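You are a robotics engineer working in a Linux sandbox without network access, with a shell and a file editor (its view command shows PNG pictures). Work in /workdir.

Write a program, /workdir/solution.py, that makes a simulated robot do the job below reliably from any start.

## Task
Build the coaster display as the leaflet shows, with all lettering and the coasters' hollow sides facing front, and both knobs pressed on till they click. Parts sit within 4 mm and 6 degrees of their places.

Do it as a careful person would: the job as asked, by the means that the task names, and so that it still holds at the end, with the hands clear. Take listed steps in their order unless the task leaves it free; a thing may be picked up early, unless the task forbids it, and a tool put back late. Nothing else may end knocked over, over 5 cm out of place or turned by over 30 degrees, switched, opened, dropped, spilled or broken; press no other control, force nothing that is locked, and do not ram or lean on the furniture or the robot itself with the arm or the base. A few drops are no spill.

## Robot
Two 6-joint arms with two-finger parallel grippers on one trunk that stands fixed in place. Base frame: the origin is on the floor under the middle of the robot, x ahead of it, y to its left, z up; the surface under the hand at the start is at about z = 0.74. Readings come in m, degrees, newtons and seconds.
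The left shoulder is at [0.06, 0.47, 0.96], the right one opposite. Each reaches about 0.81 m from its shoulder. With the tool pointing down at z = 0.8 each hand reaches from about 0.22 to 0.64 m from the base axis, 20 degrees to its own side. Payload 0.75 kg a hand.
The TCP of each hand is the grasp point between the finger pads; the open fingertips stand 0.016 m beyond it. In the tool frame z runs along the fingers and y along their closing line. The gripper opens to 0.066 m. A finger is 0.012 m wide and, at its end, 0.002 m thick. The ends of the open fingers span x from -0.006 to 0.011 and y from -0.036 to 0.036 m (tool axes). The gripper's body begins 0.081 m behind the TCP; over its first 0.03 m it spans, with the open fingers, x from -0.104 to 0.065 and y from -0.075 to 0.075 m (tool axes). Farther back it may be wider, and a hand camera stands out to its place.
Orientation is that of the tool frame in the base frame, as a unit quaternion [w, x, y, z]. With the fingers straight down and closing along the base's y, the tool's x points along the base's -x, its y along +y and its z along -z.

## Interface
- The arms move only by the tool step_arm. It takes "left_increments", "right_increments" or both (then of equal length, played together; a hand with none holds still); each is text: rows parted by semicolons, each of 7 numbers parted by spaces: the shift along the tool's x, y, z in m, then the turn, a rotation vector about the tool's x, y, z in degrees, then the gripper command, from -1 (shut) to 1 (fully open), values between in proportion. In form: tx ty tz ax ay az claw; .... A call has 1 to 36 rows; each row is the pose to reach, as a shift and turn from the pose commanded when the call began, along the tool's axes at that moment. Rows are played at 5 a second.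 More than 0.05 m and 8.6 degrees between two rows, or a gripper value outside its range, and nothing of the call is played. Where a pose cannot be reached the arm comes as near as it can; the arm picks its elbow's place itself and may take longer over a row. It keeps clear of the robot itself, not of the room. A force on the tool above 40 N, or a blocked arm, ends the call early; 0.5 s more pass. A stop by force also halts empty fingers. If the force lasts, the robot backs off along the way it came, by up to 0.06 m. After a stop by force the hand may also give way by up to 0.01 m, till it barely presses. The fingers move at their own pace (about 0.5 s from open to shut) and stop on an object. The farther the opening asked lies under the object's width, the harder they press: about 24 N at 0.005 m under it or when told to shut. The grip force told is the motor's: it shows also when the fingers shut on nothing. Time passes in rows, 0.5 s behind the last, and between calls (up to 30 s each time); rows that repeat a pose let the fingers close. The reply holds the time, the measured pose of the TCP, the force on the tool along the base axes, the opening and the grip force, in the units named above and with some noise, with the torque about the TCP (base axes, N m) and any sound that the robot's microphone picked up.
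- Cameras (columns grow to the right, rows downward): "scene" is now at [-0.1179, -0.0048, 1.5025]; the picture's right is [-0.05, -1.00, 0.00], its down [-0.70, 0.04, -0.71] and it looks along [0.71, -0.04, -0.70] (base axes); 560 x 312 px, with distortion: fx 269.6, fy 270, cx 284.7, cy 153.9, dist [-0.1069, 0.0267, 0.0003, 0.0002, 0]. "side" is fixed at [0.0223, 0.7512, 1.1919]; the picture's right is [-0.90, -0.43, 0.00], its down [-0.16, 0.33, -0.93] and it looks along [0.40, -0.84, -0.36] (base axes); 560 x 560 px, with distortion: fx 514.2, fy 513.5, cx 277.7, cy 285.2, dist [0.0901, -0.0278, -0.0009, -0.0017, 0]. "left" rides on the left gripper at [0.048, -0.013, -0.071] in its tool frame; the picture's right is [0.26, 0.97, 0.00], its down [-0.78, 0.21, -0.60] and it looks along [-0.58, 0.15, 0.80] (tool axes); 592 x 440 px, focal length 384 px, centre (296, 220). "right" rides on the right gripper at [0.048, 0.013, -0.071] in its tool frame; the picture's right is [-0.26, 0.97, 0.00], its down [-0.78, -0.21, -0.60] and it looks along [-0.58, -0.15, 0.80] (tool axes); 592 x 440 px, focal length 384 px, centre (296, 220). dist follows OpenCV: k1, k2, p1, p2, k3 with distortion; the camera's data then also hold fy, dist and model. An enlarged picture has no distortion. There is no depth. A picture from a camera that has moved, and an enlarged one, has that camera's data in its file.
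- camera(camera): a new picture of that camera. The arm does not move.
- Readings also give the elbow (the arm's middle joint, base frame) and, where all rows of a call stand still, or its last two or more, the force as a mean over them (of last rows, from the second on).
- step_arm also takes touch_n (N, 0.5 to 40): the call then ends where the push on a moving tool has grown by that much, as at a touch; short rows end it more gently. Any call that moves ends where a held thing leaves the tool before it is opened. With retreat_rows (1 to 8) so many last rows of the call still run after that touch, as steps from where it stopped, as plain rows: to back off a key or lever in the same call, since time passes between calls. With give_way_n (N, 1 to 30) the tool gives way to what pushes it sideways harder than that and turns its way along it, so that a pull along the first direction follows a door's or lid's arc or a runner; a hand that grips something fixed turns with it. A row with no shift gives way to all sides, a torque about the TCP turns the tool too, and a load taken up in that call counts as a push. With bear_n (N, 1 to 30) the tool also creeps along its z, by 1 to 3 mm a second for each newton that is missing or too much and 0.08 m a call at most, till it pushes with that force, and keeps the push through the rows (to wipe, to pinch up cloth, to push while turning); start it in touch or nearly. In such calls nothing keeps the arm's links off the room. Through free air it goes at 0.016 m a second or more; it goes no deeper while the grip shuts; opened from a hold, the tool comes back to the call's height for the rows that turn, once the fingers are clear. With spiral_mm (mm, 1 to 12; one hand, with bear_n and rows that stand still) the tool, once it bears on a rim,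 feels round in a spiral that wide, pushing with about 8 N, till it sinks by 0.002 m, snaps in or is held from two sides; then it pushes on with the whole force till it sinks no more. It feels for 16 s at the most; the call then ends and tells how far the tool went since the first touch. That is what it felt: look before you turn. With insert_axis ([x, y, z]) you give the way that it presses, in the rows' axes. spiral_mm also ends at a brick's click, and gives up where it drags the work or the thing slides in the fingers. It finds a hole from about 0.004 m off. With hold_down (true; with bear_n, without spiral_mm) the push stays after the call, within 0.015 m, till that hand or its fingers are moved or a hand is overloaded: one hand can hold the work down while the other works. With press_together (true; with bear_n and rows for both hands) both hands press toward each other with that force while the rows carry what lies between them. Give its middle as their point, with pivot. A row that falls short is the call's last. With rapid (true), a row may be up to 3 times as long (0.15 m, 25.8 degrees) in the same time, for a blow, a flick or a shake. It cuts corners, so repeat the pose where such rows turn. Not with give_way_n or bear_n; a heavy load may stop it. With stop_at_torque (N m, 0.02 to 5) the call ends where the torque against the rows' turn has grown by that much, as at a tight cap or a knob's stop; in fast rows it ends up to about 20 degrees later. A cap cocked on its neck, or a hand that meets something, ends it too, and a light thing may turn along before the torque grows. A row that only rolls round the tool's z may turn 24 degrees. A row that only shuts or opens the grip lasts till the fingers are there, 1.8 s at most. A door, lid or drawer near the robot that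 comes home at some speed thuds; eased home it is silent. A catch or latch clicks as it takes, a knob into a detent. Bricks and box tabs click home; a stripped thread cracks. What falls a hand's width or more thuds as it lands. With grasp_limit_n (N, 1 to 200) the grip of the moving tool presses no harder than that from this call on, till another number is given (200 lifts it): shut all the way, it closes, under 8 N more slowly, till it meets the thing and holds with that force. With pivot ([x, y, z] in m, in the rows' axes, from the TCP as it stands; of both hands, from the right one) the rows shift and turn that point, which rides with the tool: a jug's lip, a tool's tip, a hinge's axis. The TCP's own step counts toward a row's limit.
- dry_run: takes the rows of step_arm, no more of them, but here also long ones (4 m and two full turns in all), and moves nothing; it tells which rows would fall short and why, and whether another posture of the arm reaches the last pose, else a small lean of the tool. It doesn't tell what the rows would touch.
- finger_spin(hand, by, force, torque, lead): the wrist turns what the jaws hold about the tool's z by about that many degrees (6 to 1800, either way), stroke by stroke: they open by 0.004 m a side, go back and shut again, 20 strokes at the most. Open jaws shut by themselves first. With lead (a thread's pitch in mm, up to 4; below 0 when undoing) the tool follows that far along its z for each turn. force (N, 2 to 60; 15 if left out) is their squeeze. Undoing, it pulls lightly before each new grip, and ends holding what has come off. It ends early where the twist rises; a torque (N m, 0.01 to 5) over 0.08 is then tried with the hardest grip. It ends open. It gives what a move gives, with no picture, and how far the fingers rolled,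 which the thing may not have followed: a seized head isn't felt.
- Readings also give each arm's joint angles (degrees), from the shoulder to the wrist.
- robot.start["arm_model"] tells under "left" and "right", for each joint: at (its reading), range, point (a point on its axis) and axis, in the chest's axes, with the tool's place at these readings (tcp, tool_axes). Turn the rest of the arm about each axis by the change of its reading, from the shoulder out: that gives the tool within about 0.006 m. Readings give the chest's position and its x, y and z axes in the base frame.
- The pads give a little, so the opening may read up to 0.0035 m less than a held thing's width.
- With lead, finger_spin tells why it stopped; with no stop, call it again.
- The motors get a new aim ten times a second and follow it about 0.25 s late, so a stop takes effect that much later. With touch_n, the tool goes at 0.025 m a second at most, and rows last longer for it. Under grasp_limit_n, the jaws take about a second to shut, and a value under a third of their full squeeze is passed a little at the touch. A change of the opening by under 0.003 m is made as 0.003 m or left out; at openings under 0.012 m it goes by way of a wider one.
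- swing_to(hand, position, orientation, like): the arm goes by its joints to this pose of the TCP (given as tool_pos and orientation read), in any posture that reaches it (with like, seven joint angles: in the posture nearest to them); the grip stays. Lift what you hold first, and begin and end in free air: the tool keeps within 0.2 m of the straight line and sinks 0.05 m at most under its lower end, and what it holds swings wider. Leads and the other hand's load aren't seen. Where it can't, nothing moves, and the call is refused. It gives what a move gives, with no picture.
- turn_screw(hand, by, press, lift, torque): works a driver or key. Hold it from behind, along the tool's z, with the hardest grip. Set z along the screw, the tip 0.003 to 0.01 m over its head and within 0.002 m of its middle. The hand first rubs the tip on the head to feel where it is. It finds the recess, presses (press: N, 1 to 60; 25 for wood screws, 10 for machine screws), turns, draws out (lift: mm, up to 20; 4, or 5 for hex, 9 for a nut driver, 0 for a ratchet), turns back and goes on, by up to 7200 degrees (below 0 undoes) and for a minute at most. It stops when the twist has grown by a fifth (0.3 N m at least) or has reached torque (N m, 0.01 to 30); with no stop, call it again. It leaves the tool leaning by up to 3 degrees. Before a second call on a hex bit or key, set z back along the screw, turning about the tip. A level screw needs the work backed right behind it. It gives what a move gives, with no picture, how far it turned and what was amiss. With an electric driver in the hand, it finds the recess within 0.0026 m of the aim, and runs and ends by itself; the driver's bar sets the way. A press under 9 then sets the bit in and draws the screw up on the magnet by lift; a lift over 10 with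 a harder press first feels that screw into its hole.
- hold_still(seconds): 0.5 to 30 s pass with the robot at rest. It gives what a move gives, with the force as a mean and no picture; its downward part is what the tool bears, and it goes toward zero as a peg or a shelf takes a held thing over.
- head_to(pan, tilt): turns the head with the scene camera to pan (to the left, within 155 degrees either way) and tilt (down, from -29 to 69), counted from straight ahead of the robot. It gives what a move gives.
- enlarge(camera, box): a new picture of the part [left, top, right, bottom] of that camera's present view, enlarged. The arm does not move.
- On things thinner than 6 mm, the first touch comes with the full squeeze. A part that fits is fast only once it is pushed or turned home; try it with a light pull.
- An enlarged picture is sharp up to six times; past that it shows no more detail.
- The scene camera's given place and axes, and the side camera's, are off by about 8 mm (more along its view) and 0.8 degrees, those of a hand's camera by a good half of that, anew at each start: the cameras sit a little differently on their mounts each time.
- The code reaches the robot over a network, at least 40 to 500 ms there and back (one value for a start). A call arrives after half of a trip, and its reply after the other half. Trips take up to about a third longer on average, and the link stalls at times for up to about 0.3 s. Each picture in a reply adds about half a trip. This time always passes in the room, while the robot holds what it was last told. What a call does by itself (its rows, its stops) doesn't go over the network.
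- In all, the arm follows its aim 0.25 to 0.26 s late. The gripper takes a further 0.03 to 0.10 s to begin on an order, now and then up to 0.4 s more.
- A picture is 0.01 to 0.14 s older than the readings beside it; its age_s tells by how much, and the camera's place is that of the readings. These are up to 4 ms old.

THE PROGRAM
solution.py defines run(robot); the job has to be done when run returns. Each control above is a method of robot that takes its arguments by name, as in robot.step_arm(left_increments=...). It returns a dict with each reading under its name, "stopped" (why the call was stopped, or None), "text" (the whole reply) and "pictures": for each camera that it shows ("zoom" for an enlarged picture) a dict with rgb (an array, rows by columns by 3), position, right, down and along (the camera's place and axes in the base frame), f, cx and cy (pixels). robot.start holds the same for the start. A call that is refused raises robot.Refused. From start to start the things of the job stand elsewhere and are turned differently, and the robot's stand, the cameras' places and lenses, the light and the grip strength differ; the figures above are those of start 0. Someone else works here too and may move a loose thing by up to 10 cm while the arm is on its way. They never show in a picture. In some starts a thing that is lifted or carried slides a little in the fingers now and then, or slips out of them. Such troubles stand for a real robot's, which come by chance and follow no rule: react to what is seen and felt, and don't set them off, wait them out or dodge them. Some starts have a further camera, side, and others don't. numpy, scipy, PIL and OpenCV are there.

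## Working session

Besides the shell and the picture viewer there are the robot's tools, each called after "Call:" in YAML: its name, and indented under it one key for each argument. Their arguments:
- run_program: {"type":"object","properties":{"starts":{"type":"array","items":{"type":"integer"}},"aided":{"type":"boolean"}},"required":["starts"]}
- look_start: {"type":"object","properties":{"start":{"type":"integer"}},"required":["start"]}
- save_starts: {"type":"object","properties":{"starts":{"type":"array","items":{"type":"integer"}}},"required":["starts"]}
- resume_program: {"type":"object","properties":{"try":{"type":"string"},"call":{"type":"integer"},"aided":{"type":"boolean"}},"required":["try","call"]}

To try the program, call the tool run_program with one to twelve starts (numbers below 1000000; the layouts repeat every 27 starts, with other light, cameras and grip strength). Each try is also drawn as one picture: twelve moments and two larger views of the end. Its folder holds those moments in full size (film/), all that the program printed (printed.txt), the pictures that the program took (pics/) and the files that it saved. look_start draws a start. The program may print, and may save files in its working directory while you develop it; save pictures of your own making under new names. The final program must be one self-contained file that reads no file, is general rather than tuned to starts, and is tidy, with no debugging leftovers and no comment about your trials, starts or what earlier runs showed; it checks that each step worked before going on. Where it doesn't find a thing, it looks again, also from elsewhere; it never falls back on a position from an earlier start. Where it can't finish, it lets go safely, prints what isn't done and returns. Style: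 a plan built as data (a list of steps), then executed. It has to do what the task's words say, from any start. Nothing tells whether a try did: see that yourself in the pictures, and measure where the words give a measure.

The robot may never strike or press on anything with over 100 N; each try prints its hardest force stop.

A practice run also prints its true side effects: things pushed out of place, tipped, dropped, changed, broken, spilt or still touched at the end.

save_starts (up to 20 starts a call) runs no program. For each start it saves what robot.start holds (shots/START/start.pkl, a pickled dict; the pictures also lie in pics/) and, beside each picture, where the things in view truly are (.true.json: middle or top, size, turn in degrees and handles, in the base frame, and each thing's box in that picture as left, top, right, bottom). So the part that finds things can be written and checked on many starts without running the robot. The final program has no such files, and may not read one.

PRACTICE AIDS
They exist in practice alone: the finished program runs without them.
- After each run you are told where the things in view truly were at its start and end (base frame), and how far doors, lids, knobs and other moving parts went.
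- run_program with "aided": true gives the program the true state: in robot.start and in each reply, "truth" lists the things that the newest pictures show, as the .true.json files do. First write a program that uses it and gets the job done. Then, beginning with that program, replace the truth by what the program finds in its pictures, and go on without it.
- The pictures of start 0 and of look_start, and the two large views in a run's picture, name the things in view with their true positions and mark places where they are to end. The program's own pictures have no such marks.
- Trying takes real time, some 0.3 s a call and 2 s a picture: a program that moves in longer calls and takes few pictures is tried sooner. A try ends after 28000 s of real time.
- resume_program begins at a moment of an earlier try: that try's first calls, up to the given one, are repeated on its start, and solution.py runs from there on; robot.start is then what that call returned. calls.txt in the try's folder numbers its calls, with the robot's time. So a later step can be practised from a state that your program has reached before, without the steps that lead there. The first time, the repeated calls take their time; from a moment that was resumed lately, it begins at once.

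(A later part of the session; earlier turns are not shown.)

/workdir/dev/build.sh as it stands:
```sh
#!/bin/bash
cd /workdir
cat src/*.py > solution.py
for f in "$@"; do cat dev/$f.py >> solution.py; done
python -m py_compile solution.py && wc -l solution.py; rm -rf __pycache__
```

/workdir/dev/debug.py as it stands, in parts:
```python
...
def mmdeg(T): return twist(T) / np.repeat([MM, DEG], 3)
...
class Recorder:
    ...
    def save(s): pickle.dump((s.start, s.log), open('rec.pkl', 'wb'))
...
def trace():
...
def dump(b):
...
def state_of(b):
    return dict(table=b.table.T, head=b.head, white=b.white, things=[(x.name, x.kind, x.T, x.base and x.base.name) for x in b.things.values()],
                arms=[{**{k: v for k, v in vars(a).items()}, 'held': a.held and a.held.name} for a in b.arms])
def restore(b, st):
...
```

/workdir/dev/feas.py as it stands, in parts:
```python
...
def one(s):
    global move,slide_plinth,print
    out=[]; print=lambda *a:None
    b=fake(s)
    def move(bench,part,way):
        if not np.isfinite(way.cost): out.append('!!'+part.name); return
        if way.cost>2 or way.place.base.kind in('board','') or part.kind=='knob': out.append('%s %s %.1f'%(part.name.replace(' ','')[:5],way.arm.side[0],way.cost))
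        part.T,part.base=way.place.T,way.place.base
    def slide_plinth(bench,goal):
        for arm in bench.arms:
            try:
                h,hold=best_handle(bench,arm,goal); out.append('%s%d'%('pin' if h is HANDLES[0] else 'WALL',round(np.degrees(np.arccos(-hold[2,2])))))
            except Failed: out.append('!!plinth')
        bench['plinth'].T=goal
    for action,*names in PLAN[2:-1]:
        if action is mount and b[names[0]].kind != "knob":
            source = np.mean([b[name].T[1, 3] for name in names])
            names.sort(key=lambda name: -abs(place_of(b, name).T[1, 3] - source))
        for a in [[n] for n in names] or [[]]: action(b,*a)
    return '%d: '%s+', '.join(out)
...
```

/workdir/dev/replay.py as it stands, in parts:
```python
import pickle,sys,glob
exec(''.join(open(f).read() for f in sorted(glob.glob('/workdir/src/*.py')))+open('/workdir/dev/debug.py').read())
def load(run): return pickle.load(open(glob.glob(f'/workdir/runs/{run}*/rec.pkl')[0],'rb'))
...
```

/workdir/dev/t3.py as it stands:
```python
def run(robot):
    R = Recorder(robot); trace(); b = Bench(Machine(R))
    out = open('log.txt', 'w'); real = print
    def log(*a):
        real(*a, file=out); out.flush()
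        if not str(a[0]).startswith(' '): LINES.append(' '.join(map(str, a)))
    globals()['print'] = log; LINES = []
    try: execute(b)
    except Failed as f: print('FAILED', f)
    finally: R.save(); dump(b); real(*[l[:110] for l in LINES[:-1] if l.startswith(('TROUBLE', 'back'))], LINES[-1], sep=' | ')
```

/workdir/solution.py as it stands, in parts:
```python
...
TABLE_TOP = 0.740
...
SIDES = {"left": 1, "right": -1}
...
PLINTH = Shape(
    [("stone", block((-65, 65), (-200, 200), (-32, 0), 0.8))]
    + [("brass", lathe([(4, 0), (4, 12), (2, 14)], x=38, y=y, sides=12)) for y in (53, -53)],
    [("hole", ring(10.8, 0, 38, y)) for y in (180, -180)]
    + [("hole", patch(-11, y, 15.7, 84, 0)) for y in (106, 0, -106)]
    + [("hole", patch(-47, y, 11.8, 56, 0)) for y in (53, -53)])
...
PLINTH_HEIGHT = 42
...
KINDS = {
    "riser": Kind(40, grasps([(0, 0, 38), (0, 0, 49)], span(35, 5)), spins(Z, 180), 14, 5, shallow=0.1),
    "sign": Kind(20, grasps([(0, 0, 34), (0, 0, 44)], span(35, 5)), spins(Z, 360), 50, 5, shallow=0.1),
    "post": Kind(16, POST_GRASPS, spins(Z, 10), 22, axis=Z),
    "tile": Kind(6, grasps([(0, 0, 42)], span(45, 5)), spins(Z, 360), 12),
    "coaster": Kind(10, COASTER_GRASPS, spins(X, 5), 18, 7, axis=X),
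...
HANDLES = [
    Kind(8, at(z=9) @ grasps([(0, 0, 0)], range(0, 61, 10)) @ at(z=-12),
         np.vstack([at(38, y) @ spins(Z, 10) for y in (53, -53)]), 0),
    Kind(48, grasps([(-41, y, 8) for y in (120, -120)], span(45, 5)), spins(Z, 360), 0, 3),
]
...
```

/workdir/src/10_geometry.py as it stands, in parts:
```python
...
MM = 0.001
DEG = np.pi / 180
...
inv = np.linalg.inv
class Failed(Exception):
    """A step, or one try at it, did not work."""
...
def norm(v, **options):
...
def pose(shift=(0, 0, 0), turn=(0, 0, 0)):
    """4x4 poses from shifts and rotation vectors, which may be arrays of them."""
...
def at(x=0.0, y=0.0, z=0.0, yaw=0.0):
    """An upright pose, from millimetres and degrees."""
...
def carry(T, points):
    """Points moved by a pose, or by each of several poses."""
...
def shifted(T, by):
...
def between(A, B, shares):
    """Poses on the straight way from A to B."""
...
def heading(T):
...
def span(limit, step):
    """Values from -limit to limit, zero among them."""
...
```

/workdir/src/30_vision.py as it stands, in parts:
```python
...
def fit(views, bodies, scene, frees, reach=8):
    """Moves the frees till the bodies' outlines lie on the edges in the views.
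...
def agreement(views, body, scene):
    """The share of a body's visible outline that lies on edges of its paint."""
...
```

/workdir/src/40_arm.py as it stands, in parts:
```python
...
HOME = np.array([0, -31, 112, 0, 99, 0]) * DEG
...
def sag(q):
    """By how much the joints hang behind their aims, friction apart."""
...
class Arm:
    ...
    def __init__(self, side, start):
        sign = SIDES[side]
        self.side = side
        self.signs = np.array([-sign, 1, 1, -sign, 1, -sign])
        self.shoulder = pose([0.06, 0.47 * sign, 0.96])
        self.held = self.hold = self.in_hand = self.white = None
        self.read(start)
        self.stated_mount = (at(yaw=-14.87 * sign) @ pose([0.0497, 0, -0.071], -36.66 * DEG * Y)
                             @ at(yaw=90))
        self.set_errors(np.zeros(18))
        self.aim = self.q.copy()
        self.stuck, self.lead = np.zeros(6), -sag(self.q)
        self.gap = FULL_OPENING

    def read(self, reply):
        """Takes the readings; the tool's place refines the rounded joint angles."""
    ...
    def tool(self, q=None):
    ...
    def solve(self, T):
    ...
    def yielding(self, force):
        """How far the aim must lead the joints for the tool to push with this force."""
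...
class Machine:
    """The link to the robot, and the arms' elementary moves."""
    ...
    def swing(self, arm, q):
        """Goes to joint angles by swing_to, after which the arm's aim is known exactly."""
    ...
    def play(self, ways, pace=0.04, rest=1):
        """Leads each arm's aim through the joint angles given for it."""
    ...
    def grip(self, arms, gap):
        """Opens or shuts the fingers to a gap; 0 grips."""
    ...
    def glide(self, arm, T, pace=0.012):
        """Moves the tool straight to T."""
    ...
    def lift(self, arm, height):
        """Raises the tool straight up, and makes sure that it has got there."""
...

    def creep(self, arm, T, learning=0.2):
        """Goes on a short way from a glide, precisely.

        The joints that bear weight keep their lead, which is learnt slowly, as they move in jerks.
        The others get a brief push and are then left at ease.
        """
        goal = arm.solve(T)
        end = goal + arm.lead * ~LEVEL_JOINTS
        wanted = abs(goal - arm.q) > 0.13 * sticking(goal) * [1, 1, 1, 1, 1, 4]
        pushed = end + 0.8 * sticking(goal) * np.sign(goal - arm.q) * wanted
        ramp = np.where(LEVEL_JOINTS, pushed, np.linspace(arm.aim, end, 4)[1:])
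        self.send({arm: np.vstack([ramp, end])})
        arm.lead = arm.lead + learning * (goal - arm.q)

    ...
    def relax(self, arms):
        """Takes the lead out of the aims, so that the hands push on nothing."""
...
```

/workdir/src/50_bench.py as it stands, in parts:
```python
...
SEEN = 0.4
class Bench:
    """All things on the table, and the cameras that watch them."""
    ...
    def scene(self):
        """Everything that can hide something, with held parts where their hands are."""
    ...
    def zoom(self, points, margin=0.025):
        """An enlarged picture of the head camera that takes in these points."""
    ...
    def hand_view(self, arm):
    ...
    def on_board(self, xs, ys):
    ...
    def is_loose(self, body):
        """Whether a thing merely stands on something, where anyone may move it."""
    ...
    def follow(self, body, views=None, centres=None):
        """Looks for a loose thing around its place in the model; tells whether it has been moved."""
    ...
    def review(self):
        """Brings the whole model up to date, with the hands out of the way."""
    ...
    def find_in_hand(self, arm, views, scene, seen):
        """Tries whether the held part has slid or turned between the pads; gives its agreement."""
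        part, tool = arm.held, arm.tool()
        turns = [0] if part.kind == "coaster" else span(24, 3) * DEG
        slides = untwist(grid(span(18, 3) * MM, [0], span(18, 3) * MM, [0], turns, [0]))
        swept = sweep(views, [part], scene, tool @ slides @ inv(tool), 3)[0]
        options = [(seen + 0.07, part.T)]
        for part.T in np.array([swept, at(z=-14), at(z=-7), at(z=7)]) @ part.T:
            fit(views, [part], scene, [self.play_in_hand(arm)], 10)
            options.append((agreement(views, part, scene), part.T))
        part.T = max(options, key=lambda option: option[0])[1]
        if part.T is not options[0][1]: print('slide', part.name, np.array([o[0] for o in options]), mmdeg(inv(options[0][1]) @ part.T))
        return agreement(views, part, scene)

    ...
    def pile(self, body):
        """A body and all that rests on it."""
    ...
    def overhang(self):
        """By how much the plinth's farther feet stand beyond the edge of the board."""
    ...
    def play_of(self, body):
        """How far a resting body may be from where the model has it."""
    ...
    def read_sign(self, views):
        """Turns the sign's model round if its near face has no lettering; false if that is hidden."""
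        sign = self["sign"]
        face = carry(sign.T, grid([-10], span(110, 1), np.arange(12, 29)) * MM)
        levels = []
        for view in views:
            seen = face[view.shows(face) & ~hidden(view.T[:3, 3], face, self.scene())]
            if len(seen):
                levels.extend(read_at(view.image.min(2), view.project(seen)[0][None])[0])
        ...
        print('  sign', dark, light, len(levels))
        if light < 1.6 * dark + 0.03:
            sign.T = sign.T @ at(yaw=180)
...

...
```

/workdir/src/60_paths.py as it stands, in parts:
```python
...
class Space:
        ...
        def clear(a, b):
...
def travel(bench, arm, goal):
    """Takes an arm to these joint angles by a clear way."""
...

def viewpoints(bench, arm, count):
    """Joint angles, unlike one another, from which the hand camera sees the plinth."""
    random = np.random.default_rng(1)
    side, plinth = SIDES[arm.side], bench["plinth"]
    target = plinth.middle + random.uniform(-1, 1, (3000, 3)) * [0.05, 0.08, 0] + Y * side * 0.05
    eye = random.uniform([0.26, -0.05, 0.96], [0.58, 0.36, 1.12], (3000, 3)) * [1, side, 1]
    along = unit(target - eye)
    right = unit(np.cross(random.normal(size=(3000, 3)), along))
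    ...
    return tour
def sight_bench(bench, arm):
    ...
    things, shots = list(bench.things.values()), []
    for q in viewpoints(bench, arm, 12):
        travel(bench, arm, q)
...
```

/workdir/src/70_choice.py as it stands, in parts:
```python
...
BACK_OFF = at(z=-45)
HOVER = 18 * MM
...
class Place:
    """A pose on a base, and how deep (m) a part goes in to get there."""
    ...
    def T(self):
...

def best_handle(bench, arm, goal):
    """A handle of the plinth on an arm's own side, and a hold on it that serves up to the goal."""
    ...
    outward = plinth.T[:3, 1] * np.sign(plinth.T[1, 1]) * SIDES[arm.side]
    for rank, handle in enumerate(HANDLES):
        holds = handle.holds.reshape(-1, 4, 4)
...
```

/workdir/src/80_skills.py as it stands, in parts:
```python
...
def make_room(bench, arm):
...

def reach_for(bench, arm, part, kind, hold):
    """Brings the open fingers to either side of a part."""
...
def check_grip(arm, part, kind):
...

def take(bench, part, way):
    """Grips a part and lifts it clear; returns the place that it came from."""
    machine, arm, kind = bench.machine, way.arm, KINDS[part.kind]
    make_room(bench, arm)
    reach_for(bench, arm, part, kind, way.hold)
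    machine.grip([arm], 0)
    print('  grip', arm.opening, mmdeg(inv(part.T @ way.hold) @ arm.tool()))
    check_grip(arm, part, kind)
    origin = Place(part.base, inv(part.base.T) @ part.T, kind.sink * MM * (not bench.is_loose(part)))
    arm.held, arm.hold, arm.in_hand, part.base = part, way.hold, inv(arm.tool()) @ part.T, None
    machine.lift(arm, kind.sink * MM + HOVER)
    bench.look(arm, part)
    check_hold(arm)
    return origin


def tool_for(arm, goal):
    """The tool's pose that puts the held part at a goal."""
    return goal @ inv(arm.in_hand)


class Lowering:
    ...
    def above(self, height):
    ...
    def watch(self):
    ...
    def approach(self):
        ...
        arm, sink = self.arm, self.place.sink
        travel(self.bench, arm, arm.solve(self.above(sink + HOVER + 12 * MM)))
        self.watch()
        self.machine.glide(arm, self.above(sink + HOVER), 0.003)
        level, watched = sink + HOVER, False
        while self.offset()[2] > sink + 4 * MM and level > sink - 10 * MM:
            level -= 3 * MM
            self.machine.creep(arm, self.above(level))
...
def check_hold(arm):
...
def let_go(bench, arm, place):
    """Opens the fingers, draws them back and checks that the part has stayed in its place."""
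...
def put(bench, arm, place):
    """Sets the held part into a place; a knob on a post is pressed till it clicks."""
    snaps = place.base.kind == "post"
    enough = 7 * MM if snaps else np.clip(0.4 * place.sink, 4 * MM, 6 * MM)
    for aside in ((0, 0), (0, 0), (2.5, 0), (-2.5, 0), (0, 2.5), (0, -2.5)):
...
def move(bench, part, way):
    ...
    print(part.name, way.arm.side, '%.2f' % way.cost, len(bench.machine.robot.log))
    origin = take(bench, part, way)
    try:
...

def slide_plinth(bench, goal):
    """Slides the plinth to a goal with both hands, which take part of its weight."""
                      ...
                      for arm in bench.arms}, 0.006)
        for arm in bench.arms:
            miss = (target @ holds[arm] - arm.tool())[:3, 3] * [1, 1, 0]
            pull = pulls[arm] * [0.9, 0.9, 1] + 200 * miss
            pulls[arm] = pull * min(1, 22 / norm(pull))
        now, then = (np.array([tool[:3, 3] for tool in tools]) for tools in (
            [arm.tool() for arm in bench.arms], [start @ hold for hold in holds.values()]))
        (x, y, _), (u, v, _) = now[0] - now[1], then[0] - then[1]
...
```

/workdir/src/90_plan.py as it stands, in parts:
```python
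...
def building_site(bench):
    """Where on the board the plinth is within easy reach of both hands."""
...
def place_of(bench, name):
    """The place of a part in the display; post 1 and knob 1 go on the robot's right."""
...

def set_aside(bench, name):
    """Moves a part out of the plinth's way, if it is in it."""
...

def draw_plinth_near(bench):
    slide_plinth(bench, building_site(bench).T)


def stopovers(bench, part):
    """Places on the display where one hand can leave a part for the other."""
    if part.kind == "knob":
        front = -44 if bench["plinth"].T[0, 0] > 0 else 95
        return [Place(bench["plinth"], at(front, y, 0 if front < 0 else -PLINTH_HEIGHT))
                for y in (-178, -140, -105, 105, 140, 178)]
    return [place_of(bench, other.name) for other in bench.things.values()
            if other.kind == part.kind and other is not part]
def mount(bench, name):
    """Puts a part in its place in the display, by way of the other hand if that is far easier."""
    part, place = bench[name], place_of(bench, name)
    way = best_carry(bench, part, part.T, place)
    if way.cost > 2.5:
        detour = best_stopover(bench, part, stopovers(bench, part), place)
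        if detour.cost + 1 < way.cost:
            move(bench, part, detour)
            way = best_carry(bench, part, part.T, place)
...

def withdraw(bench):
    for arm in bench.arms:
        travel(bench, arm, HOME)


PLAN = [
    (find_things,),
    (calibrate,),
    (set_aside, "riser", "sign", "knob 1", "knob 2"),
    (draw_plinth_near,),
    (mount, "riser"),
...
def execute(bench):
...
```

```bash
cd /workdir; python - <<'E'
p='src/50_bench.py'; s=open(p).read()
s=s.replace("if light < 1.6 * dark + 0.03:","if light < 2.3 * dark + 0.03:")
s=s.replace('''        options = [(seen + 0.07, part.T)]''','''        options = [(max(0.72, seen + 0.08), part.T)]''')
open(p,'w').write(s)

p='src/70_choice.py'; s=open(p).read()
s=s.replace('def best_handle(bench, arm, goal):','def best_handle(bench, arm, goal, handles):').replace('enumerate(HANDLES)','enumerate(handles)')
open(p,'w').write(s)

p='src/80_skills.py'; s=open(p).read()
a=s.index('def slide_plinth')
s=s[:a]+'''def tilt_of(plinth):
    """The angle by which the plinth's far side hangs lower than its near side."""
    return np.arcsin(plinth.T[0, 2])


def levelled(plinth):
    """The plinth's pose once its far side is raised, about its nearer feet."""
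    feet = at(-FEET * np.sign(plinth.T[0, 0]), 0, -PLINTH_HEIGHT)
    return pose((plinth.T @ feet)[:3, 3], Z * heading(plinth.T)) @ inv(feet)


def haul(bench, holds, T, forces):
    """Aims both hands at their holds on the plinth at pose T, and adds a force for each."""
    bench.machine.play({arm: [arm.solve(T @ hold) - sag(arm.q) + arm.yielding(forces[arm])]
                        for arm, hold in holds.items()}, 0.006)


def raise_far_side(bench, holds):
    """Pulls up ever harder till the plinth's far feet clear the board; returns the force."""
    plinth = bench["plinth"]
    level = levelled(plinth)
    for force in range(6, 27, 2):
        haul(bench, holds, level, {arm: Z * force for arm in holds})
        fit([bench.zoom(plinth.points)], [plinth], bench.scene(), [bench.play_of(plinth)])
        print('  raise', force, tilt_of(plinth) / DEG, [(arm.force, arm.opening, (arm.tool() - level @ holds[arm])[:3, 3] / MM) for arm in holds])
        if tilt_of(plinth) < -0.7 * DEG:
            plinth.T = level
            return force
    raise Failed("the plinth's far side does not rise")


def slide_plinth(bench, goal, lifted=False):
    """Slides the plinth to a goal with both hands, which take part of its weight."""
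    machine, plinth = bench.machine, bench["plinth"]
    choice = [HANDLES[int(plinth.T[0, 0] < 0)]] if lifted else HANDLES
    handles = {arm: best_handle(bench, arm, goal, choice) for arm in bench.arms}
    make_room(bench, bench.arms[0])
    for arm, (handle, hold) in handles.items():
        reach_for(bench, arm, plinth, handle, hold)
    machine.grip(bench.arms, 0)
    print([arm.opening for arm in bench.arms])
    for arm, (handle, _) in handles.items():
        check_grip(arm, plinth, handle)
    holds = {arm: inv(plinth.T) @ arm.tool() for arm in bench.arms}
    upward = Z * (raise_far_side(bench, holds) if lifted else 5)
    start, pulls = plinth.T, {arm: np.zeros(3) for arm in bench.arms}
    for _ in range(40):
        left = norm((goal - plinth.T)[:2, 3])
        if left < 10 * MM:
            break
        target = between(plinth.T, goal, min(1, 0.015 / left))
        haul(bench, holds, target, {arm: upward + pull for arm, pull in pulls.items()})
        for arm, (handle, _) in handles.items():
            check_grip(arm, plinth, handle)
            pull = 0.9 * pulls[arm] + 200 * (target @ holds[arm] - arm.tool())[:3, 3] * [1, 1, 0]
            pulls[arm] = pull * min(1, 22 / norm(pull))
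        now = np.array([arm.tool()[:3, 3] for arm in holds])
        then = np.array([(start @ hold)[:3, 3] for hold in holds.values()])
        (x, y, _), (u, v, _) = now[0] - now[1], then[0] - then[1]
        plinth.T = (pose(now.mean(0) * [1, 1, 0], Z * (np.arctan2(y, x) - np.arctan2(v, u)))
                    @ pose(-then.mean(0) * [1, 1, 0]) @ start)
        print('   haul %.0f' % (left / MM), [(arm.force, round((arm.tool() - target @ holds[arm])[2, 3] / MM)) for arm in holds])
    haul(bench, holds, plinth.T, {arm: 0 * Z for arm in holds})
    machine.relax(bench.arms)
    for arm, (handle, _) in handles.items():
        machine.grip([arm], handle.gap)
        machine.glide(arm, arm.tool() @ BACK_OFF, 0.008)
    withdraw(bench)
    bench.review()
    print('  slid', mmdeg(inv(goal) @ plinth.T), mmdeg(bench["board"].T))
    if norm((goal - plinth.T)[:2, 3]) > 25 * MM or lifted and tilt_of(plinth) > 2 * DEG:
        raise Failed("the plinth did not follow the hands")
'''
s=s.replace('''def reach_for(''','''def withdraw(bench):
    for arm in bench.arms:
        travel(bench, arm, HOME)


def reach_for(''')
s=s.replace('''    origin = Place(part.base, inv(part.base.T) @ part.T, kind.sink * MM * (not bench.is_loose(part)))
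''','''    arm.origin = Place(part.base, inv(part.base.T) @ part.T, kind.sink * MM * (not bench.is_loose(part)))
''').replace('''    check_hold(arm)
    return origin
''','''    check_hold(arm)
''').replace('"""Grips a part and lifts it clear; returns the place that it came from."""','"""Grips a part and lifts it clear."""')
s=s.replace('''    machine.grip([arm], 0)
    print('  grip\'''','''    machine.grip([arm], 0)
    machine.clicked = False
    print('  grip\'''')
a=s.index('    origin = take(bench'); b=s.index('def tilt_of')
s=s[:a]+'''    take(bench, part, way)
    put(bench, way.arm, way.place)


def set_down(bench, arm):
    """Puts a held part back where it came from, or else on whatever is right below it."""
    machine = bench.machine
    machine.relax([arm])
    if arm.held.kind == "knob" and machine.clicked:
        return let_go(bench, arm, arm.target)
    try:
        machine.lift(arm, KINDS[arm.held.kind].sink * MM + HOVER)
        machine.swing(arm, arm.q - sag(arm.q))
        put(bench, arm, arm.origin)
    except Failed:
        if arm.held:
            machine.touch_down(arm)


'''+s[b:]
s=s.replace('''        travel(self.bench, arm, arm.solve(self.above(sink + HOVER + 12 * MM)))
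        self.watch()
''','''        for _ in range(2):
            travel(self.bench, arm, arm.solve(self.above(sink + HOVER + 12 * MM)))
            if self.part not in self.bench.pile(plinth) and self.place.base in self.bench.pile(plinth) and not self.bench.follow(plinth):
                break
        self.watch()
''') if 0 else s
s=s.replace('''    snaps = place.base.kind == "post"
''','''    arm.target, snaps = place, place.base.kind == "post"
''')
s=s.replace('''        travel(self.bench, arm, arm.solve(self.above(sink + HOVER + 12 * MM)))
        self.watch()
''','''        travel(self.bench, arm, arm.solve(self.above(sink + HOVER + 12 * MM)))
        plinth = self.bench["plinth"]
        if self.place.base in self.bench.pile(plinth) and self.bench.follow(plinth):
            travel(self.bench, arm, arm.solve(self.above(sink + HOVER + 12 * MM)))
        self.watch()
''')
open(p,'w').write(s)

p='src/40_arm.py'; s=open(p).read()
s=s.replace("self.held = self.hold = self.in_hand = self.white = None","self.held = self.hold = self.in_hand = self.origin = self.target = self.white = None")
s=s.replace('''    def creep(self''','''    def touch_down(self, arm):
        """Lowers the tool till it, or what it holds, rests on something."""
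        goal = arm.tool()
        while goal[2, 3] > TABLE_TOP and arm.force[2] < 8 and (arm.tool() - goal)[2, 3] < 15 * MM:
            goal = shifted(goal, -Z * 5 * MM)
            self.play({arm: [arm.solve(goal) - sag(arm.q)]}, 0.005)

    def creep(self''')
open(p,'w').write(s)

p='src/60_paths.py'; s=open(p).read()
s=s.replace('''def viewpoints(bench, arm, count):
    """Joint angles, unlike one another, from which the hand camera sees the plinth."""
    random = np.random.default_rng(1)
    side, plinth = SIDES[arm.side], bench["plinth"]
    target = plinth.middle + random.uniform(-1, 1, (3000, 3)) * [0.05, 0.08, 0] + Y * side * 0.05
    eye = random.uniform([0.26, -0.05, 0.96], [0.58, 0.36, 1.12], (3000, 3)) * [1, side, 1]
''','''def viewpoints(bench, arm, point, count):
    """Joint angles, unlike one another, from which the hand camera sees about that point."""
    random = np.random.default_rng(1)
    target = point + random.uniform(-1, 1, (3000, 3)) * [0.05, 0.08, 0]
    eye = random.uniform([0.26, -0.05, 0.96], [0.58, 0.36, 1.12], (3000, 3)) * [1, SIDES[arm.side], 1]
''').replace('for q in viewpoints(bench, arm, 12):','for q in viewpoints(bench, arm, bench["plinth"].middle + Y * SIDES[arm.side] * 0.05, 12):')
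open(p,'w').write(s)

p='src/90_plan.py'; s=open(p).read()
s=s.replace('''def draw_plinth_near(bench):
    slide_plinth(bench, building_site(bench).T)
''','''def draw_plinth_near(bench):
    """Brings the plinth within reach; feet that stand off the board are first lifted onto it."""
    plinth, inward = bench["plinth"], -bench["board"].T[:3, 0]
    if tilt_of(plinth) > 2 * DEG:
        if bench.overhang() > 12 * MM:
            slide_plinth(bench, shifted(plinth.T, inward * (bench.overhang() + 4 * MM)))
        slide_plinth(bench, shifted(levelled(plinth), inward * (bench.overhang() + 35 * MM)), lifted=True)
    site = building_site(bench).T
    if norm(plinth.points - carry(site, PLINTH.points)).max() > 25 * MM:
        slide_plinth(bench, site)
''')
s=s.replace('''def withdraw(bench):
    for arm in bench.arms:
        travel(bench, arm, HOME)


''','')
s=s.replace('''def set_aside(''','''def sightings(bench, body):
    """Pictures from ever more sides, each with the places in it where a thing may be."""
    yield [bench.zoom(body.points, 0.12)], [body.T[:3, 3]]
    yield [bench.zoom(bench["board"].points, 0.1)], bench.on_board((-110, 110), span(440, 220))
    for point in (body.middle, *bench.on_board([0], (-330, 0, 330))):
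        arm = bench.arms[int(point[1] < 0)]
        make_room(bench, arm)
        for q in viewpoints(bench, arm, point, 3):
            travel(bench, arm, q)
            yield [bench.hand_view(arm)], [point]


def locate(bench, name):
    """Makes sure that a loose thing is where the model has it, and looks for it if it is not."""
    body = bench[name]
    before = body.T, body.base
    for views, places in sightings(bench, body):
        bench.follow(body, views, places)
        if agreement(views, body, bench.scene()) > SEEN:
            return
        body.T, body.base = before
    raise Failed(f"the {name} is nowhere to be seen")


def set_aside(''')
s=s.replace('''    (calibrate,),
''','''    (calibrate,),
    (locate, "knob 1", "knob 2"),
''')
s=s.replace('''    for arm in bench.arms:
        if abs(arm.q - HOME).max() > 5 * DEG:
            machine.relax([arm])
''','''    for arm in bench.arms:
        if arm.held:
            set_down(bench, arm)
        if abs(arm.q - HOME).max() > 5 * DEG:
            machine.relax([arm])
''')
s=s.replace('''    part, place = bench[name], place_of(bench, name)
    way = best_carry''','''    part, place = bench[name], place_of(bench, name)
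    if part.base is place.base and norm((part.T - place.T)[:3, 3]) < 6 * MM:
        return
    if bench.is_loose(part):
        locate(bench, name)
    way = best_carry''')
open(p,'w').write(s)
E
sed -i 's/def slide_plinth(bench,goal):/def slide_plinth(bench,goal,lifted=False):/; s/best_handle(bench,arm,goal)/best_handle(bench,arm,goal,HANDLES)/; s/global move,slide_plinth,print/global move,slide_plinth,print,locate/; s/    b=fake(s)/    b=fake(s); locate=lambda *a:None/; s/PLAN\[2:-1\]/PLAN[3:-1]/' dev/feas.py
dev/build.sh debug t3; python dev/feas.py 4
```

```text
1936 solution.py
4: riser l 0.4, sign l 1.3, WALL25, WALL20, post1 l 2.1, knob1 l 3.4, knob1 r 1.7, knob2 l 0.8
```

Call:
run_program:
  starts: [48,41,26,34,32,49]
  aided: true

```text
start 48: the program crashed; ended at 227 s after 91 calls; force stops 0; side effects: cd riser is still touched; picture: runs/022_start48/film.png
truly, at the start (base frame, m): terrazzo display plinth middle [0.567, 0.012, 0.773], turned -91.0 degrees; slotted oak riser middle [0.363, -0.065, 0.771], turned 94.0 degrees; purple display coaster middle [0.388, -0.322, 0.8], turned -90.0 degrees; blue display coaster middle [0.55, -0.306, 0.8], turned -90.0 degrees; green display coaster middle [0.28, -0.322, 0.8], turned -90.0 degrees; yellow display coaster middle [0.442, -0.306, 0.8], turned -90.0 degrees; orange display coaster middle [0.334, -0.306, 0.8], turned -90.0 degrees; red display coaster middle [0.496, -0.322, 0.8], turned -90.0 degrees; sign post middle [0.531, 0.338, 0.852], turned -90.0 degrees; sign post middle [0.531, 0.268, 0.852], turned -90.0 degrees; header sign middle [0.295, -0.002, 0.769], turned -90.0 degrees; black price tile middle [0.351, 0.303, 0.774], turned -90.0 degrees; white price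 tile middle [0.291, 0.303, 0.774], turned -90.0 degrees; post knob middle [0.461, 0.349, 0.762], turned 28.0 degrees; post knob middle [0.449, 0.197, 0.762], turned -17.0 degrees; coaster display work board middle [0.415, -0.002, 0.753], turned -90.0 degrees
truly, at the end (base frame, m): terrazzo display plinth middle [0.567, 0.012, 0.773], turned -91.0 degrees; slotted oak riser middle [0.363, -0.064, 0.805], turned 94.0 degrees; purple display coaster middle [0.388, -0.322, 0.8], turned -90.0 degrees; blue display coaster middle [0.55, -0.306, 0.8], turned -90.0 degrees; green display coaster middle [0.28, -0.322, 0.8], turned -90.0 degrees; yellow display coaster middle [0.442, -0.306, 0.8], turned -90.0 degrees; orange display coaster middle [0.334, -0.306, 0.8], turned -90.0 degrees; red display coaster middle [0.496, -0.322, 0.8], turned -90.0 degrees; sign post middle [0.531, 0.338, 0.852], turned -90.0 degrees; sign post middle [0.531, 0.268, 0.852], turned -90.0 degrees; header sign middle [0.295, -0.002, 0.769], turned -90.0 degrees; black price tile middle [0.351, 0.303, 0.774], turned -90.0 degrees; white price tile middle [0.291, 0.303, 0.774], turned -90.0 degrees; post knob middle [0.461, 0.349, 0.762], turned 28.0 degrees; post knob middle [0.449, 0.197, 0.762], turned -17.0 degrees; coaster display work board middle [0.415, -0.002, 0.753], turned -90.0 degrees
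Traceback (most recent call last):
  File "solution.py", line 1934, in run
    try: execute(b)
         ~~~~~~~^^^
  File "solution.py", line 1840, in execute
    action(bench, *arguments)
    ~~~~~~^^^^^^^^^^^^^^^^^^^
  File "solution.py", line 1758, in set_aside
    move(bench, part, way)
    ~~~~^^^^^^^^^^^^^^^^^^
  File "solution.py", line 1593, in move
    take(bench, part, way)
    ~~~~^^^^^^^^^^^^^^^^^^
  File "solution.py", line 1467, in take
    bench.look(arm, part)
    ~~~~~~~~~~^^^^^^^^^^^
  File "solution.py", line 1905, in look
    STATES.append((pickle.dumps(state_of(self)), R.i if hasattr(type(R), 'is_replay') else len(R.log), arm.side, part.name, a, k))
                   ~~~~~~~~~~~~^^^^^^^^^^^^^^^^
_pickle.PicklingError: Can't pickle <class '<run_path>.Place'>: import of module '<run_path>' failed

During handling of the above exception, another exception occurred:

Traceback (most recent call last):
  File "solution.py", line 1936, in run
    finally: R.save(); dump(b); real(*[l[:110] for l in LINES[:-1] if l.startswith(('TROUBLE', 'back'))], LINES[-1], sep=' | ')
                       ~~~~^^^
  File "solution.py", line 1917, in dump
    pickle.dump(state_of(b), open('state.pkl', 'wb'))
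    ~~~~~~~~~~~^^^^^^^^^^^^^^^^^^^^^^^^^^^^^^^^^^^^^^
_pickle.PicklingError: Can't pickle <class '<run_path>.Place'>: import of module '<run_path>' failed

start 41: the program crashed; ended at 169 s after 89 calls; force stops 0; side effects: cd riser is still touched; picture: runs/022_start41/film.png
truly, at the start (base frame, m): terrazzo display plinth middle [0.541, -0.011, 0.777], turned 83.0 degrees; slotted oak riser middle [0.421, -0.041, 0.771], turned -91.0 degrees; purple display coaster middle [0.43, -0.361, 0.8], turned -91.0 degrees; blue display coaster middle [0.592, -0.347, 0.8], turned -91.0 degrees; green display coaster middle [0.322, -0.359, 0.8], turned -91.0 degrees; yellow display coaster middle [0.484, -0.345, 0.8], turned -91.0 degrees; orange display coaster middle [0.376, -0.344, 0.8], turned -91.0 degrees; red display coaster middle [0.538, -0.362, 0.8], turned -91.0 degrees; sign post middle [0.58, 0.297, 0.852], turned -91.0 degrees; sign post middle [0.579, 0.227, 0.852], turned -91.0 degrees; header sign middle [0.365, -0.04, 0.769], turned -95.0 degrees; black price tile middle [0.4, 0.265, 0.774], turned -91.0 degrees; white price tile middle [0.34, 0.265, 0.774], turned -91.0 degrees; post knob middle [0.475, 0.313, 0.762], turned 6.0 degrees; post knob middle [0.489, 0.229, 0.762], turned -91.0 degrees; coaster display work board middle [0.461, -0.041, 0.753], turned -91.0 degrees
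truly, at the end (base frame, m): terrazzo display plinth middle [0.541, -0.011, 0.777], turned 83.0 degrees; slotted oak riser middle [0.422, -0.039, 0.806], turned -90.0 degrees; purple display coaster middle [0.43, -0.361, 0.8], turned -91.0 degrees; blue display coaster middle [0.592, -0.347, 0.8], turned -91.0 degrees; green display coaster middle [0.322, -0.359, 0.8], turned -91.0 degrees; yellow display coaster middle [0.484, -0.345, 0.8], turned -91.0 degrees; orange display coaster middle [0.376, -0.344, 0.8], turned -91.0 degrees; red display coaster middle [0.538, -0.362, 0.8], turned -91.0 degrees; sign post middle [0.58, 0.297, 0.852], turned -91.0 degrees; sign post middle [0.579, 0.227, 0.852], turned -91.0 degrees; header sign middle [0.365, -0.04, 0.769], turned -95.0 degrees; black price tile middle [0.4, 0.265, 0.774], turned -91.0 degrees; white price tile middle [0.34, 0.265, 0.774], turned -91.0 degrees; post knob middle [0.475, 0.313, 0.762], turned 6.0 degrees; post knob middle [0.489, 0.229, 0.762], turned -91.0 degrees; coaster display work board middle [0.461, -0.041, 0.753], turned -91.0 degrees
Traceback (most recent call last):
  File "solution.py", line 1934, in run
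    try: execute(b)
         ~~~~~~~^^^
  File "solution.py", line 1840, in execute
    action(bench, *arguments)
    ~~~~~~^^^^^^^^^^^^^^^^^^^
  File "solution.py", line 1758, in set_aside
    move(bench, part, way)
    ~~~~^^^^^^^^^^^^^^^^^^
  File "solution.py", line 1593, in move
    take(bench, part, way)
    ~~~~^^^^^^^^^^^^^^^^^^
  File "solution.py", line 1467, in take
    bench.look(arm, part)
    ~~~~~~~~~~^^^^^^^^^^^
  File "solution.py", line 1905, in look
    STATES.append((pickle.dumps(state_of(self)), R.i if hasattr(type(R), 'is_replay') else len(R.log), arm.side, part.name, a, k))
                   ~~~~~~~~~~~~^^^^^^^^^^^^^^^^
_pickle.PicklingError: Can't pickle <class '<run_path>.Place'>: import of module '<run_path>' failed

During handling of the above exception, another exception occurred:

Traceback (most recent call last):
  File "solution.py", line 1936, in run
    finally: R.save(); dump(b); real(*[l[:110] for l in LINES[:-1] if l.startswith(('TROUBLE', 'back'))], LINES[-1], sep=' | ')
                       ~~~~^^^
  File "solution.py", line 1917, in dump
    pickle.dump(state_of(b), open('state.pkl', 'wb'))
    ~~~~~~~~~~~^^^^^^^^^^^^^^^^^^^^^^^^^^^^^^^^^^^^^^
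_pickle.PicklingError: Can't pickle <class '<run_path>.Place'>: import of module '<run_path>' failed

start 26: the program crashed; ended at 173 s after 88 calls; force stops 0; side effects: cd riser is still touched; picture: runs/022_start26/film.png
truly, at the start (base frame, m): terrazzo display plinth middle [0.574, -0.046, 0.777], turned 88.0 degrees; slotted oak riser middle [0.462, -0.131, 0.771], turned 93.0 degrees; purple display coaster middle [0.488, -0.376, 0.8], turned -89.0 degrees; blue display coaster middle [0.65, -0.356, 0.8], turned -89.0 degrees; green display coaster middle [0.38, -0.379, 0.8], turned -89.0 degrees; yellow display coaster middle [0.542, -0.359, 0.8], turned -89.0 degrees; orange display coaster middle [0.434, -0.361, 0.8], turned -89.0 degrees; red display coaster middle [0.596, -0.373, 0.8], turned -89.0 degrees; sign post middle [0.614, 0.288, 0.852], turned -89.0 degrees; sign post middle [0.615, 0.218, 0.852], turned -89.0 degrees; header sign middle [0.387, -0.058, 0.769], turned -89.0 degrees; black price tile middle [0.434, 0.248, 0.774], turned -89.0 degrees; white price tile middle [0.374, 0.247, 0.774], turned -89.0 degrees; post knob middle [0.531, 0.332, 0.762], turned 139.0 degrees; post knob middle [0.533, 0.225, 0.762], turned -35.0 degrees; coaster display work board middle [0.507, -0.055, 0.753], turned -89.0 degrees
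truly, at the end (base frame, m): terrazzo display plinth middle [0.574, -0.046, 0.777], turned 88.0 degrees; slotted oak riser middle [0.459, -0.134, 0.797], turned 93.0 degrees; purple display coaster middle [0.488, -0.376, 0.8], turned -89.0 degrees; blue display coaster middle [0.65, -0.356, 0.8], turned -89.0 degrees; green display coaster middle [0.38, -0.379, 0.8], turned -89.0 degrees; yellow display coaster middle [0.542, -0.359, 0.8], turned -89.0 degrees; orange display coaster middle [0.434, -0.361, 0.8], turned -89.0 degrees; red display coaster middle [0.596, -0.373, 0.8], turned -89.0 degrees; sign post middle [0.614, 0.288, 0.852], turned -89.0 degrees; sign post middle [0.615, 0.218, 0.852], turned -89.0 degrees; header sign middle [0.387, -0.058, 0.769], turned -89.0 degrees; black price tile middle [0.434, 0.248, 0.774], turned -89.0 degrees; white price tile middle [0.374, 0.247, 0.774], turned -89.0 degrees; post knob middle [0.531, 0.332, 0.762], turned 139.0 degrees; post knob middle [0.533, 0.225, 0.762], turned -35.0 degrees; coaster display work board middle [0.507, -0.055, 0.753], turned -89.0 degrees
Traceback (most recent call last):
  File "solution.py", line 1934, in run
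    try: execute(b)
         ~~~~~~~^^^
  File "solution.py", line 1840, in execute
    action(bench, *arguments)
    ~~~~~~^^^^^^^^^^^^^^^^^^^
  File "solution.py", line 1758, in set_aside
    move(bench, part, way)
    ~~~~^^^^^^^^^^^^^^^^^^
  File "solution.py", line 1593, in move
    take(bench, part, way)
    ~~~~^^^^^^^^^^^^^^^^^^
  File "solution.py", line 1467, in take
    bench.look(arm, part)
    ~~~~~~~~~~^^^^^^^^^^^
  File "solution.py", line 1905, in look
    STATES.append((pickle.dumps(state_of(self)), R.i if hasattr(type(R), 'is_replay') else len(R.log), arm.side, part.name, a, k))
                   ~~~~~~~~~~~~^^^^^^^^^^^^^^^^
_pickle.PicklingError: Can't pickle <class '<run_path>.Place'>: import of module '<run_path>' failed

During handling of the above exception, another exception occurred:

Traceback (most recent call last):
  File "solution.py", line 1936, in run
    finally: R.save(); dump(b); real(*[l[:110] for l in LINES[:-1] if l.startswith(('TROUBLE', 'back'))], LINES[-1], sep=' | ')
                       ~~~~^^^
  File "solution.py", line 1917, in dump
    pickle.dump(state_of(b), open('state.pkl', 'wb'))
    ~~~~~~~~~~~^^^^^^^^^^^^^^^^^^^^^^^^^^^^^^^^^^^^^^
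_pickle.PicklingError: Can't pickle <class '<run_path>.Place'>: import of module '<run_path>' failed

start 34: the program crashed; ended at 165 s after 88 calls; force stops 0; side effects: cd riser is still touched; picture: runs/022_start34/film.png
truly, at the start (base frame, m): terrazzo display plinth middle [0.503, -0.013, 0.777], turned -89.0 degrees; slotted oak riser middle [0.378, -0.014, 0.771], turned -89.0 degrees; purple display coaster middle [0.394, -0.334, 0.8], turned -89.0 degrees; blue display coaster middle [0.556, -0.316, 0.8], turned -89.0 degrees; green display coaster middle [0.286, -0.335, 0.8], turned -89.0 degrees; yellow display coaster middle [0.448, -0.317, 0.8], turned -89.0 degrees; orange display coaster middle [0.34, -0.318, 0.8], turned -89.0 degrees; red display coaster middle [0.502, -0.333, 0.8], turned -89.0 degrees; sign post middle [0.529, 0.327, 0.852], turned -89.0 degrees; sign post middle [0.53, 0.257, 0.852], turned -89.0 degrees; header sign middle [0.298, -0.015, 0.769], turned -89.0 degrees; black price tile middle [0.35, 0.291, 0.774], turned -89.0 degrees; white price tile middle [0.29, 0.29, 0.774], turned -89.0 degrees; post knob middle [0.4, 0.43, 0.753], turned -165.0 degrees; post knob middle [0.44, 0.257, 0.762], turned -89.0 degrees; coaster display work board middle [0.418, -0.014, 0.753], turned -89.0 degrees
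truly, at the end (base frame, m): terrazzo display plinth middle [0.503, -0.013, 0.777], turned -89.0 degrees; slotted oak riser middle [0.378, -0.013, 0.804], turned -89.0 degrees; purple display coaster middle [0.394, -0.334, 0.8], turned -89.0 degrees; blue display coaster middle [0.556, -0.316, 0.8], turned -89.0 degrees; green display coaster middle [0.286, -0.335, 0.8], turned -89.0 degrees; yellow display coaster middle [0.448, -0.317, 0.8], turned -89.0 degrees; orange display coaster middle [0.34, -0.318, 0.8], turned -89.0 degrees; red display coaster middle [0.502, -0.333, 0.8], turned -89.0 degrees; sign post middle [0.529, 0.327, 0.852], turned -89.0 degrees; sign post middle [0.53, 0.257, 0.852], turned -89.0 degrees; header sign middle [0.298, -0.015, 0.769], turned -89.0 degrees; black price tile middle [0.35, 0.291, 0.774], turned -89.0 degrees; white price tile middle [0.29, 0.29, 0.774], turned -89.0 degrees; post knob middle [0.4, 0.43, 0.753], turned -165.0 degrees; post knob middle [0.44, 0.257, 0.762], turned -89.0 degrees; coaster display work board middle [0.418, -0.014, 0.753], turned -89.0 degrees
Traceback (most recent call last):
  File "solution.py", line 1934, in run
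    try: execute(b)
         ~~~~~~~^^^
  File "solution.py", line 1840, in execute
    action(bench, *arguments)
    ~~~~~~^^^^^^^^^^^^^^^^^^^
  File "solution.py", line 1758, in set_aside
    move(bench, part, way)
    ~~~~^^^^^^^^^^^^^^^^^^
  File "solution.py", line 1593, in move
    take(bench, part, way)
    ~~~~^^^^^^^^^^^^^^^^^^
  File "solution.py", line 1467, in take
    bench.look(arm, part)
    ~~~~~~~~~~^^^^^^^^^^^
  File "solution.py", line 1905, in look
    STATES.append((pickle.dumps(state_of(self)), R.i if hasattr(type(R), 'is_replay') else len(R.log), arm.side, part.name, a, k))
                   ~~~~~~~~~~~~^^^^^^^^^^^^^^^^
_pickle.PicklingError: Can't pickle <class '<run_path>.Place'>: import of module '<run_path>' failed

During handling of the above exception, another exception occurred:

Traceback (most recent call last):
  File "solution.py", line 1936, in run
    finally: R.save(); dump(b); real(*[l[:110] for l in LINES[:-1] if l.startswith(('TROUBLE', 'back'))], LINES[-1], sep=' | ')
                       ~~~~^^^
  File "solution.py", line 1917, in dump
    pickle.dump(state_of(b), open('state.pkl', 'wb'))
    ~~~~~~~~~~~^^^^^^^^^^^^^^^^^^^^^^^^^^^^^^^^^^^^^^
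_pickle.PicklingError: Can't pickle <class '<run_path>.Place'>: import of module '<run_path>' failed

start 32: the program crashed; ended at 184 s after 87 calls; force stops 0; side effects: cd riser is still touched; picture: runs/022_start32/film.png
truly, at the start (base frame, m): terrazzo display plinth middle [0.492, -0.001, 0.777], turned -90.0 degrees; slotted oak riser middle [0.367, -0.002, 0.771], turned -90.0 degrees; purple display coaster middle [0.381, -0.322, 0.8], turned -90.0 degrees; blue display coaster middle [0.543, -0.305, 0.8], turned -90.0 degrees; green display coaster middle [0.273, -0.322, 0.8], turned -90.0 degrees; yellow display coaster middle [0.435, -0.305, 0.8], turned -90.0 degrees; orange display coaster middle [0.327, -0.306, 0.8], turned -90.0 degrees; red display coaster middle [0.489, -0.321, 0.8], turned -90.0 degrees; sign post middle [0.521, 0.339, 0.852], turned -90.0 degrees; sign post middle [0.521, 0.269, 0.852], turned -90.0 degrees; header sign middle [0.277, 0.026, 0.769], turned 103.0 degrees; black price tile middle [0.341, 0.303, 0.774], turned -90.0 degrees; white price tile middle [0.281, 0.303, 0.774], turned -90.0 degrees; post knob middle [0.438, 0.358, 0.762], turned -23.0 degrees; post knob middle [0.431, 0.269, 0.762], turned -90.0 degrees; coaster display work board middle [0.407, -0.001, 0.753], turned -90.0 degrees
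truly, at the end (base frame, m): terrazzo display plinth middle [0.492, -0.001, 0.777], turned -90.0 degrees; slotted oak riser middle [0.369, -0.002, 0.805], turned -90.0 degrees; purple display coaster middle [0.381, -0.322, 0.8], turned -90.0 degrees; blue display coaster middle [0.543, -0.305, 0.8], turned -90.0 degrees; green display coaster middle [0.273, -0.322, 0.8], turned -90.0 degrees; yellow display coaster middle [0.435, -0.305, 0.8], turned -90.0 degrees; orange display coaster middle [0.327, -0.306, 0.8], turned -90.0 degrees; red display coaster middle [0.489, -0.321, 0.8], turned -90.0 degrees; sign post middle [0.521, 0.339, 0.852], turned -90.0 degrees; sign post middle [0.521, 0.269, 0.852], turned -90.0 degrees; header sign middle [0.277, 0.026, 0.769], turned 103.0 degrees; black price tile middle [0.341, 0.303, 0.774], turned -90.0 degrees; white price tile middle [0.281, 0.303, 0.774], turned -90.0 degrees; post knob middle [0.438, 0.358, 0.762], turned -23.0 degrees; post knob middle [0.431, 0.269, 0.762], turned -90.0 degrees; coaster display work board middle [0.407, -0.001, 0.753], turned -90.0 degrees
Traceback (most recent call last):
  File "solution.py", line 1934, in run
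    try: execute(b)
         ~~~~~~~^^^
  File "solution.py", line 1840, in execute
    action(bench, *arguments)
    ~~~~~~^^^^^^^^^^^^^^^^^^^
  File "solution.py", line 1758, in set_aside
    move(bench, part, way)
    ~~~~^^^^^^^^^^^^^^^^^^
  File "solution.py", line 1593, in move
    take(bench, part, way)
    ~~~~^^^^^^^^^^^^^^^^^^
  File "solution.py", line 1467, in take
    bench.look(arm, part)
    ~~~~~~~~~~^^^^^^^^^^^
  File "solution.py", line 1905, in look
    STATES.append((pickle.dumps(state_of(self)), R.i if hasattr(type(R), 'is_replay') else len(R.log), arm.side, part.name, a, k))
                   ~~~~~~~~~~~~^^^^^^^^^^^^^^^^
_pickle.PicklingError: Can't pickle <class '<run_path>.Place'>: import of module '<run_path>' failed

During handling of the above exception, another exception occurred:

Traceback (most recent call last):
  File "solution.py", line 1936, in run
    finally: R.save(); dump(b); real(*[l[:110] for l in LINES[:-1] if l.startswith(('TROUBLE', 'back'))], LINES[-1], sep=' | ')
                       ~~~~^^^
  File "solution.py", line 1917, in dump
    pickle.dump(state_of(b), open('state.pkl', 'wb'))
    ~~~~~~~~~~~^^^^^^^^^^^^^^^^^^^^^^^^^^^^^^^^^^^^^^
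_pickle.PicklingError: Can't pickle <class '<run_path>.Place'>: import of module '<run_path>' failed

start 49: the program crashed; ended at 219 s after 88 calls; force stops 0; side effects: cd riser is still touched; picture: runs/022_start49/film.png
truly, at the start (base frame, m): terrazzo display plinth middle [0.555, -0.078, 0.777], turned -92.0 degrees; slotted oak riser middle [0.43, -0.073, 0.771], turned -92.0 degrees; purple display coaster middle [0.43, -0.393, 0.8], turned -92.0 degrees; blue display coaster middle [0.593, -0.383, 0.8], turned -92.0 degrees; green display coaster middle [0.322, -0.389, 0.8], turned -92.0 degrees; yellow display coaster middle [0.485, -0.379, 0.8], turned -92.0 degrees; orange display coaster middle [0.377, -0.375, 0.8], turned -92.0 degrees; red display coaster middle [0.538, -0.397, 0.8], turned -92.0 degrees; sign post middle [0.598, 0.261, 0.852], turned -92.0 degrees; sign post middle [0.595, 0.191, 0.852], turned -92.0 degrees; header sign middle [0.343, 0.004, 0.769], turned -105.0 degrees; black price tile middle [0.417, 0.233, 0.774], turned -92.0 degrees; white price tile middle [0.357, 0.235, 0.774], turned -92.0 degrees; post knob middle [0.482, 0.37, 0.753], turned -60.0 degrees; post knob middle [0.489, 0.168, 0.762], turned 67.0 degrees; coaster display work board middle [0.47, -0.074, 0.753], turned -92.0 degrees
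truly, at the end (base frame, m): terrazzo display plinth middle [0.555, -0.078, 0.777], turned -92.0 degrees; slotted oak riser middle [0.431, -0.071, 0.805], turned -92.0 degrees; purple display coaster middle [0.43, -0.393, 0.8], turned -92.0 degrees; blue display coaster middle [0.593, -0.383, 0.8], turned -92.0 degrees; green display coaster middle [0.322, -0.389, 0.8], turned -92.0 degrees; yellow display coaster middle [0.485, -0.379, 0.8], turned -92.0 degrees; orange display coaster middle [0.377, -0.375, 0.8], turned -92.0 degrees; red display coaster middle [0.538, -0.397, 0.8], turned -92.0 degrees; sign post middle [0.598, 0.261, 0.852], turned -92.0 degrees; sign post middle [0.595, 0.191, 0.852], turned -92.0 degrees; header sign middle [0.343, 0.004, 0.769], turned -105.0 degrees; black price tile middle [0.417, 0.233, 0.774], turned -92.0 degrees; white price tile middle [0.357, 0.235, 0.774], turned -92.0 degrees; post knob middle [0.482, 0.37, 0.753], turned -60.0 degrees; post knob middle [0.489, 0.168, 0.762], turned 67.0 degrees; coaster display work board middle [0.47, -0.074, 0.753], turned -92.0 degrees
Traceback (most recent call last):
  File "solution.py", line 1934, in run
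    try: execute(b)
         ~~~~~~~^^^
  File "solution.py", line 1840, in execute
    action(bench, *arguments)
    ~~~~~~^^^^^^^^^^^^^^^^^^^
  File "solution.py", line 1758, in set_aside
    move(bench, part, way)
    ~~~~^^^^^^^^^^^^^^^^^^
  File "solution.py", line 1593, in move
    take(bench, part, way)
    ~~~~^^^^^^^^^^^^^^^^^^
  File "solution.py", line 1467, in take
    bench.look(arm, part)
    ~~~~~~~~~~^^^^^^^^^^^
  File "solution.py", line 1905, in look
    STATES.append((pickle.dumps(state_of(self)), R.i if hasattr(type(R), 'is_replay') else len(R.log), arm.side, part.name, a, k))
                   ~~~~~~~~~~~~^^^^^^^^^^^^^^^^
_pickle.PicklingError: Can't pickle <class '<run_path>.Place'>: import of module '<run_path>' failed

During handling of the above exception, another exception occurred:

Traceback (most recent call last):
  File "solution.py", line 1936, in run
    finally: R.save(); dump(b); real(*[l[:110] for l in LINES[:-1] if l.startswith(('TROUBLE', 'back'))], LINES[-1], sep=' | ')
                       ~~~~^^^
  File "solution.py", line 1917, in dump
    pickle.dump(state_of(b), open('state.pkl', 'wb'))
    ~~~~~~~~~~~^^^^^^^^^^^^^^^^^^^^^^^^^^^^^^^^^^^^^^
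_pickle.PicklingError: Can't pickle <class '<run_path>.Place'>: import of module '<run_path>' failed
```

```bash
cd /workdir; python - <<'E'
p='dev/debug.py'; s=open(p).read()
s=s.replace("{k: v for k, v in vars(a).items()}","{k: v for k, v in vars(a).items() if k not in ('origin', 'target')}")
s=s.replace("table=b.table.T,","table=b.table.T if b.table else np.eye(4),")
open(p,'w').write(s)
open('dev/t3.py','w').write('''def run(robot):
    import traceback
    R = Recorder(robot); trace(); b = Bench(Machine(R))
    out = open('log.txt', 'w'); real = print
    def log(*a):
        real(*a, file=out); out.flush()
        if not str(a[0]).startswith(' '): LINES.append(' '.join(map(str, a)))
    globals()['print'] = log; LINES = []; t0 = time.process_time()
    try: execute(b)
    except Failed as f: print('FAILED', f)
    except Exception as e: print(' ', traceback.format_exc()); print('CRASH', repr(e))
    print(' cpu', time.process_time() - t0)
    R.save(); real(*[l[:90] for l in LINES[:-1] if l.startswith(('TROUBLE', 'back'))], LINES[-1], sep=' | '); dump(b)
''')
E
dev/build.sh debug t3; rm -rf runs/022_* runs/00* runs/01[0-6]*; df -h /workdir | tail -1
```

```text
1939 solution.py
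/dev/vda        252G  4.5G   77G   6% /
```

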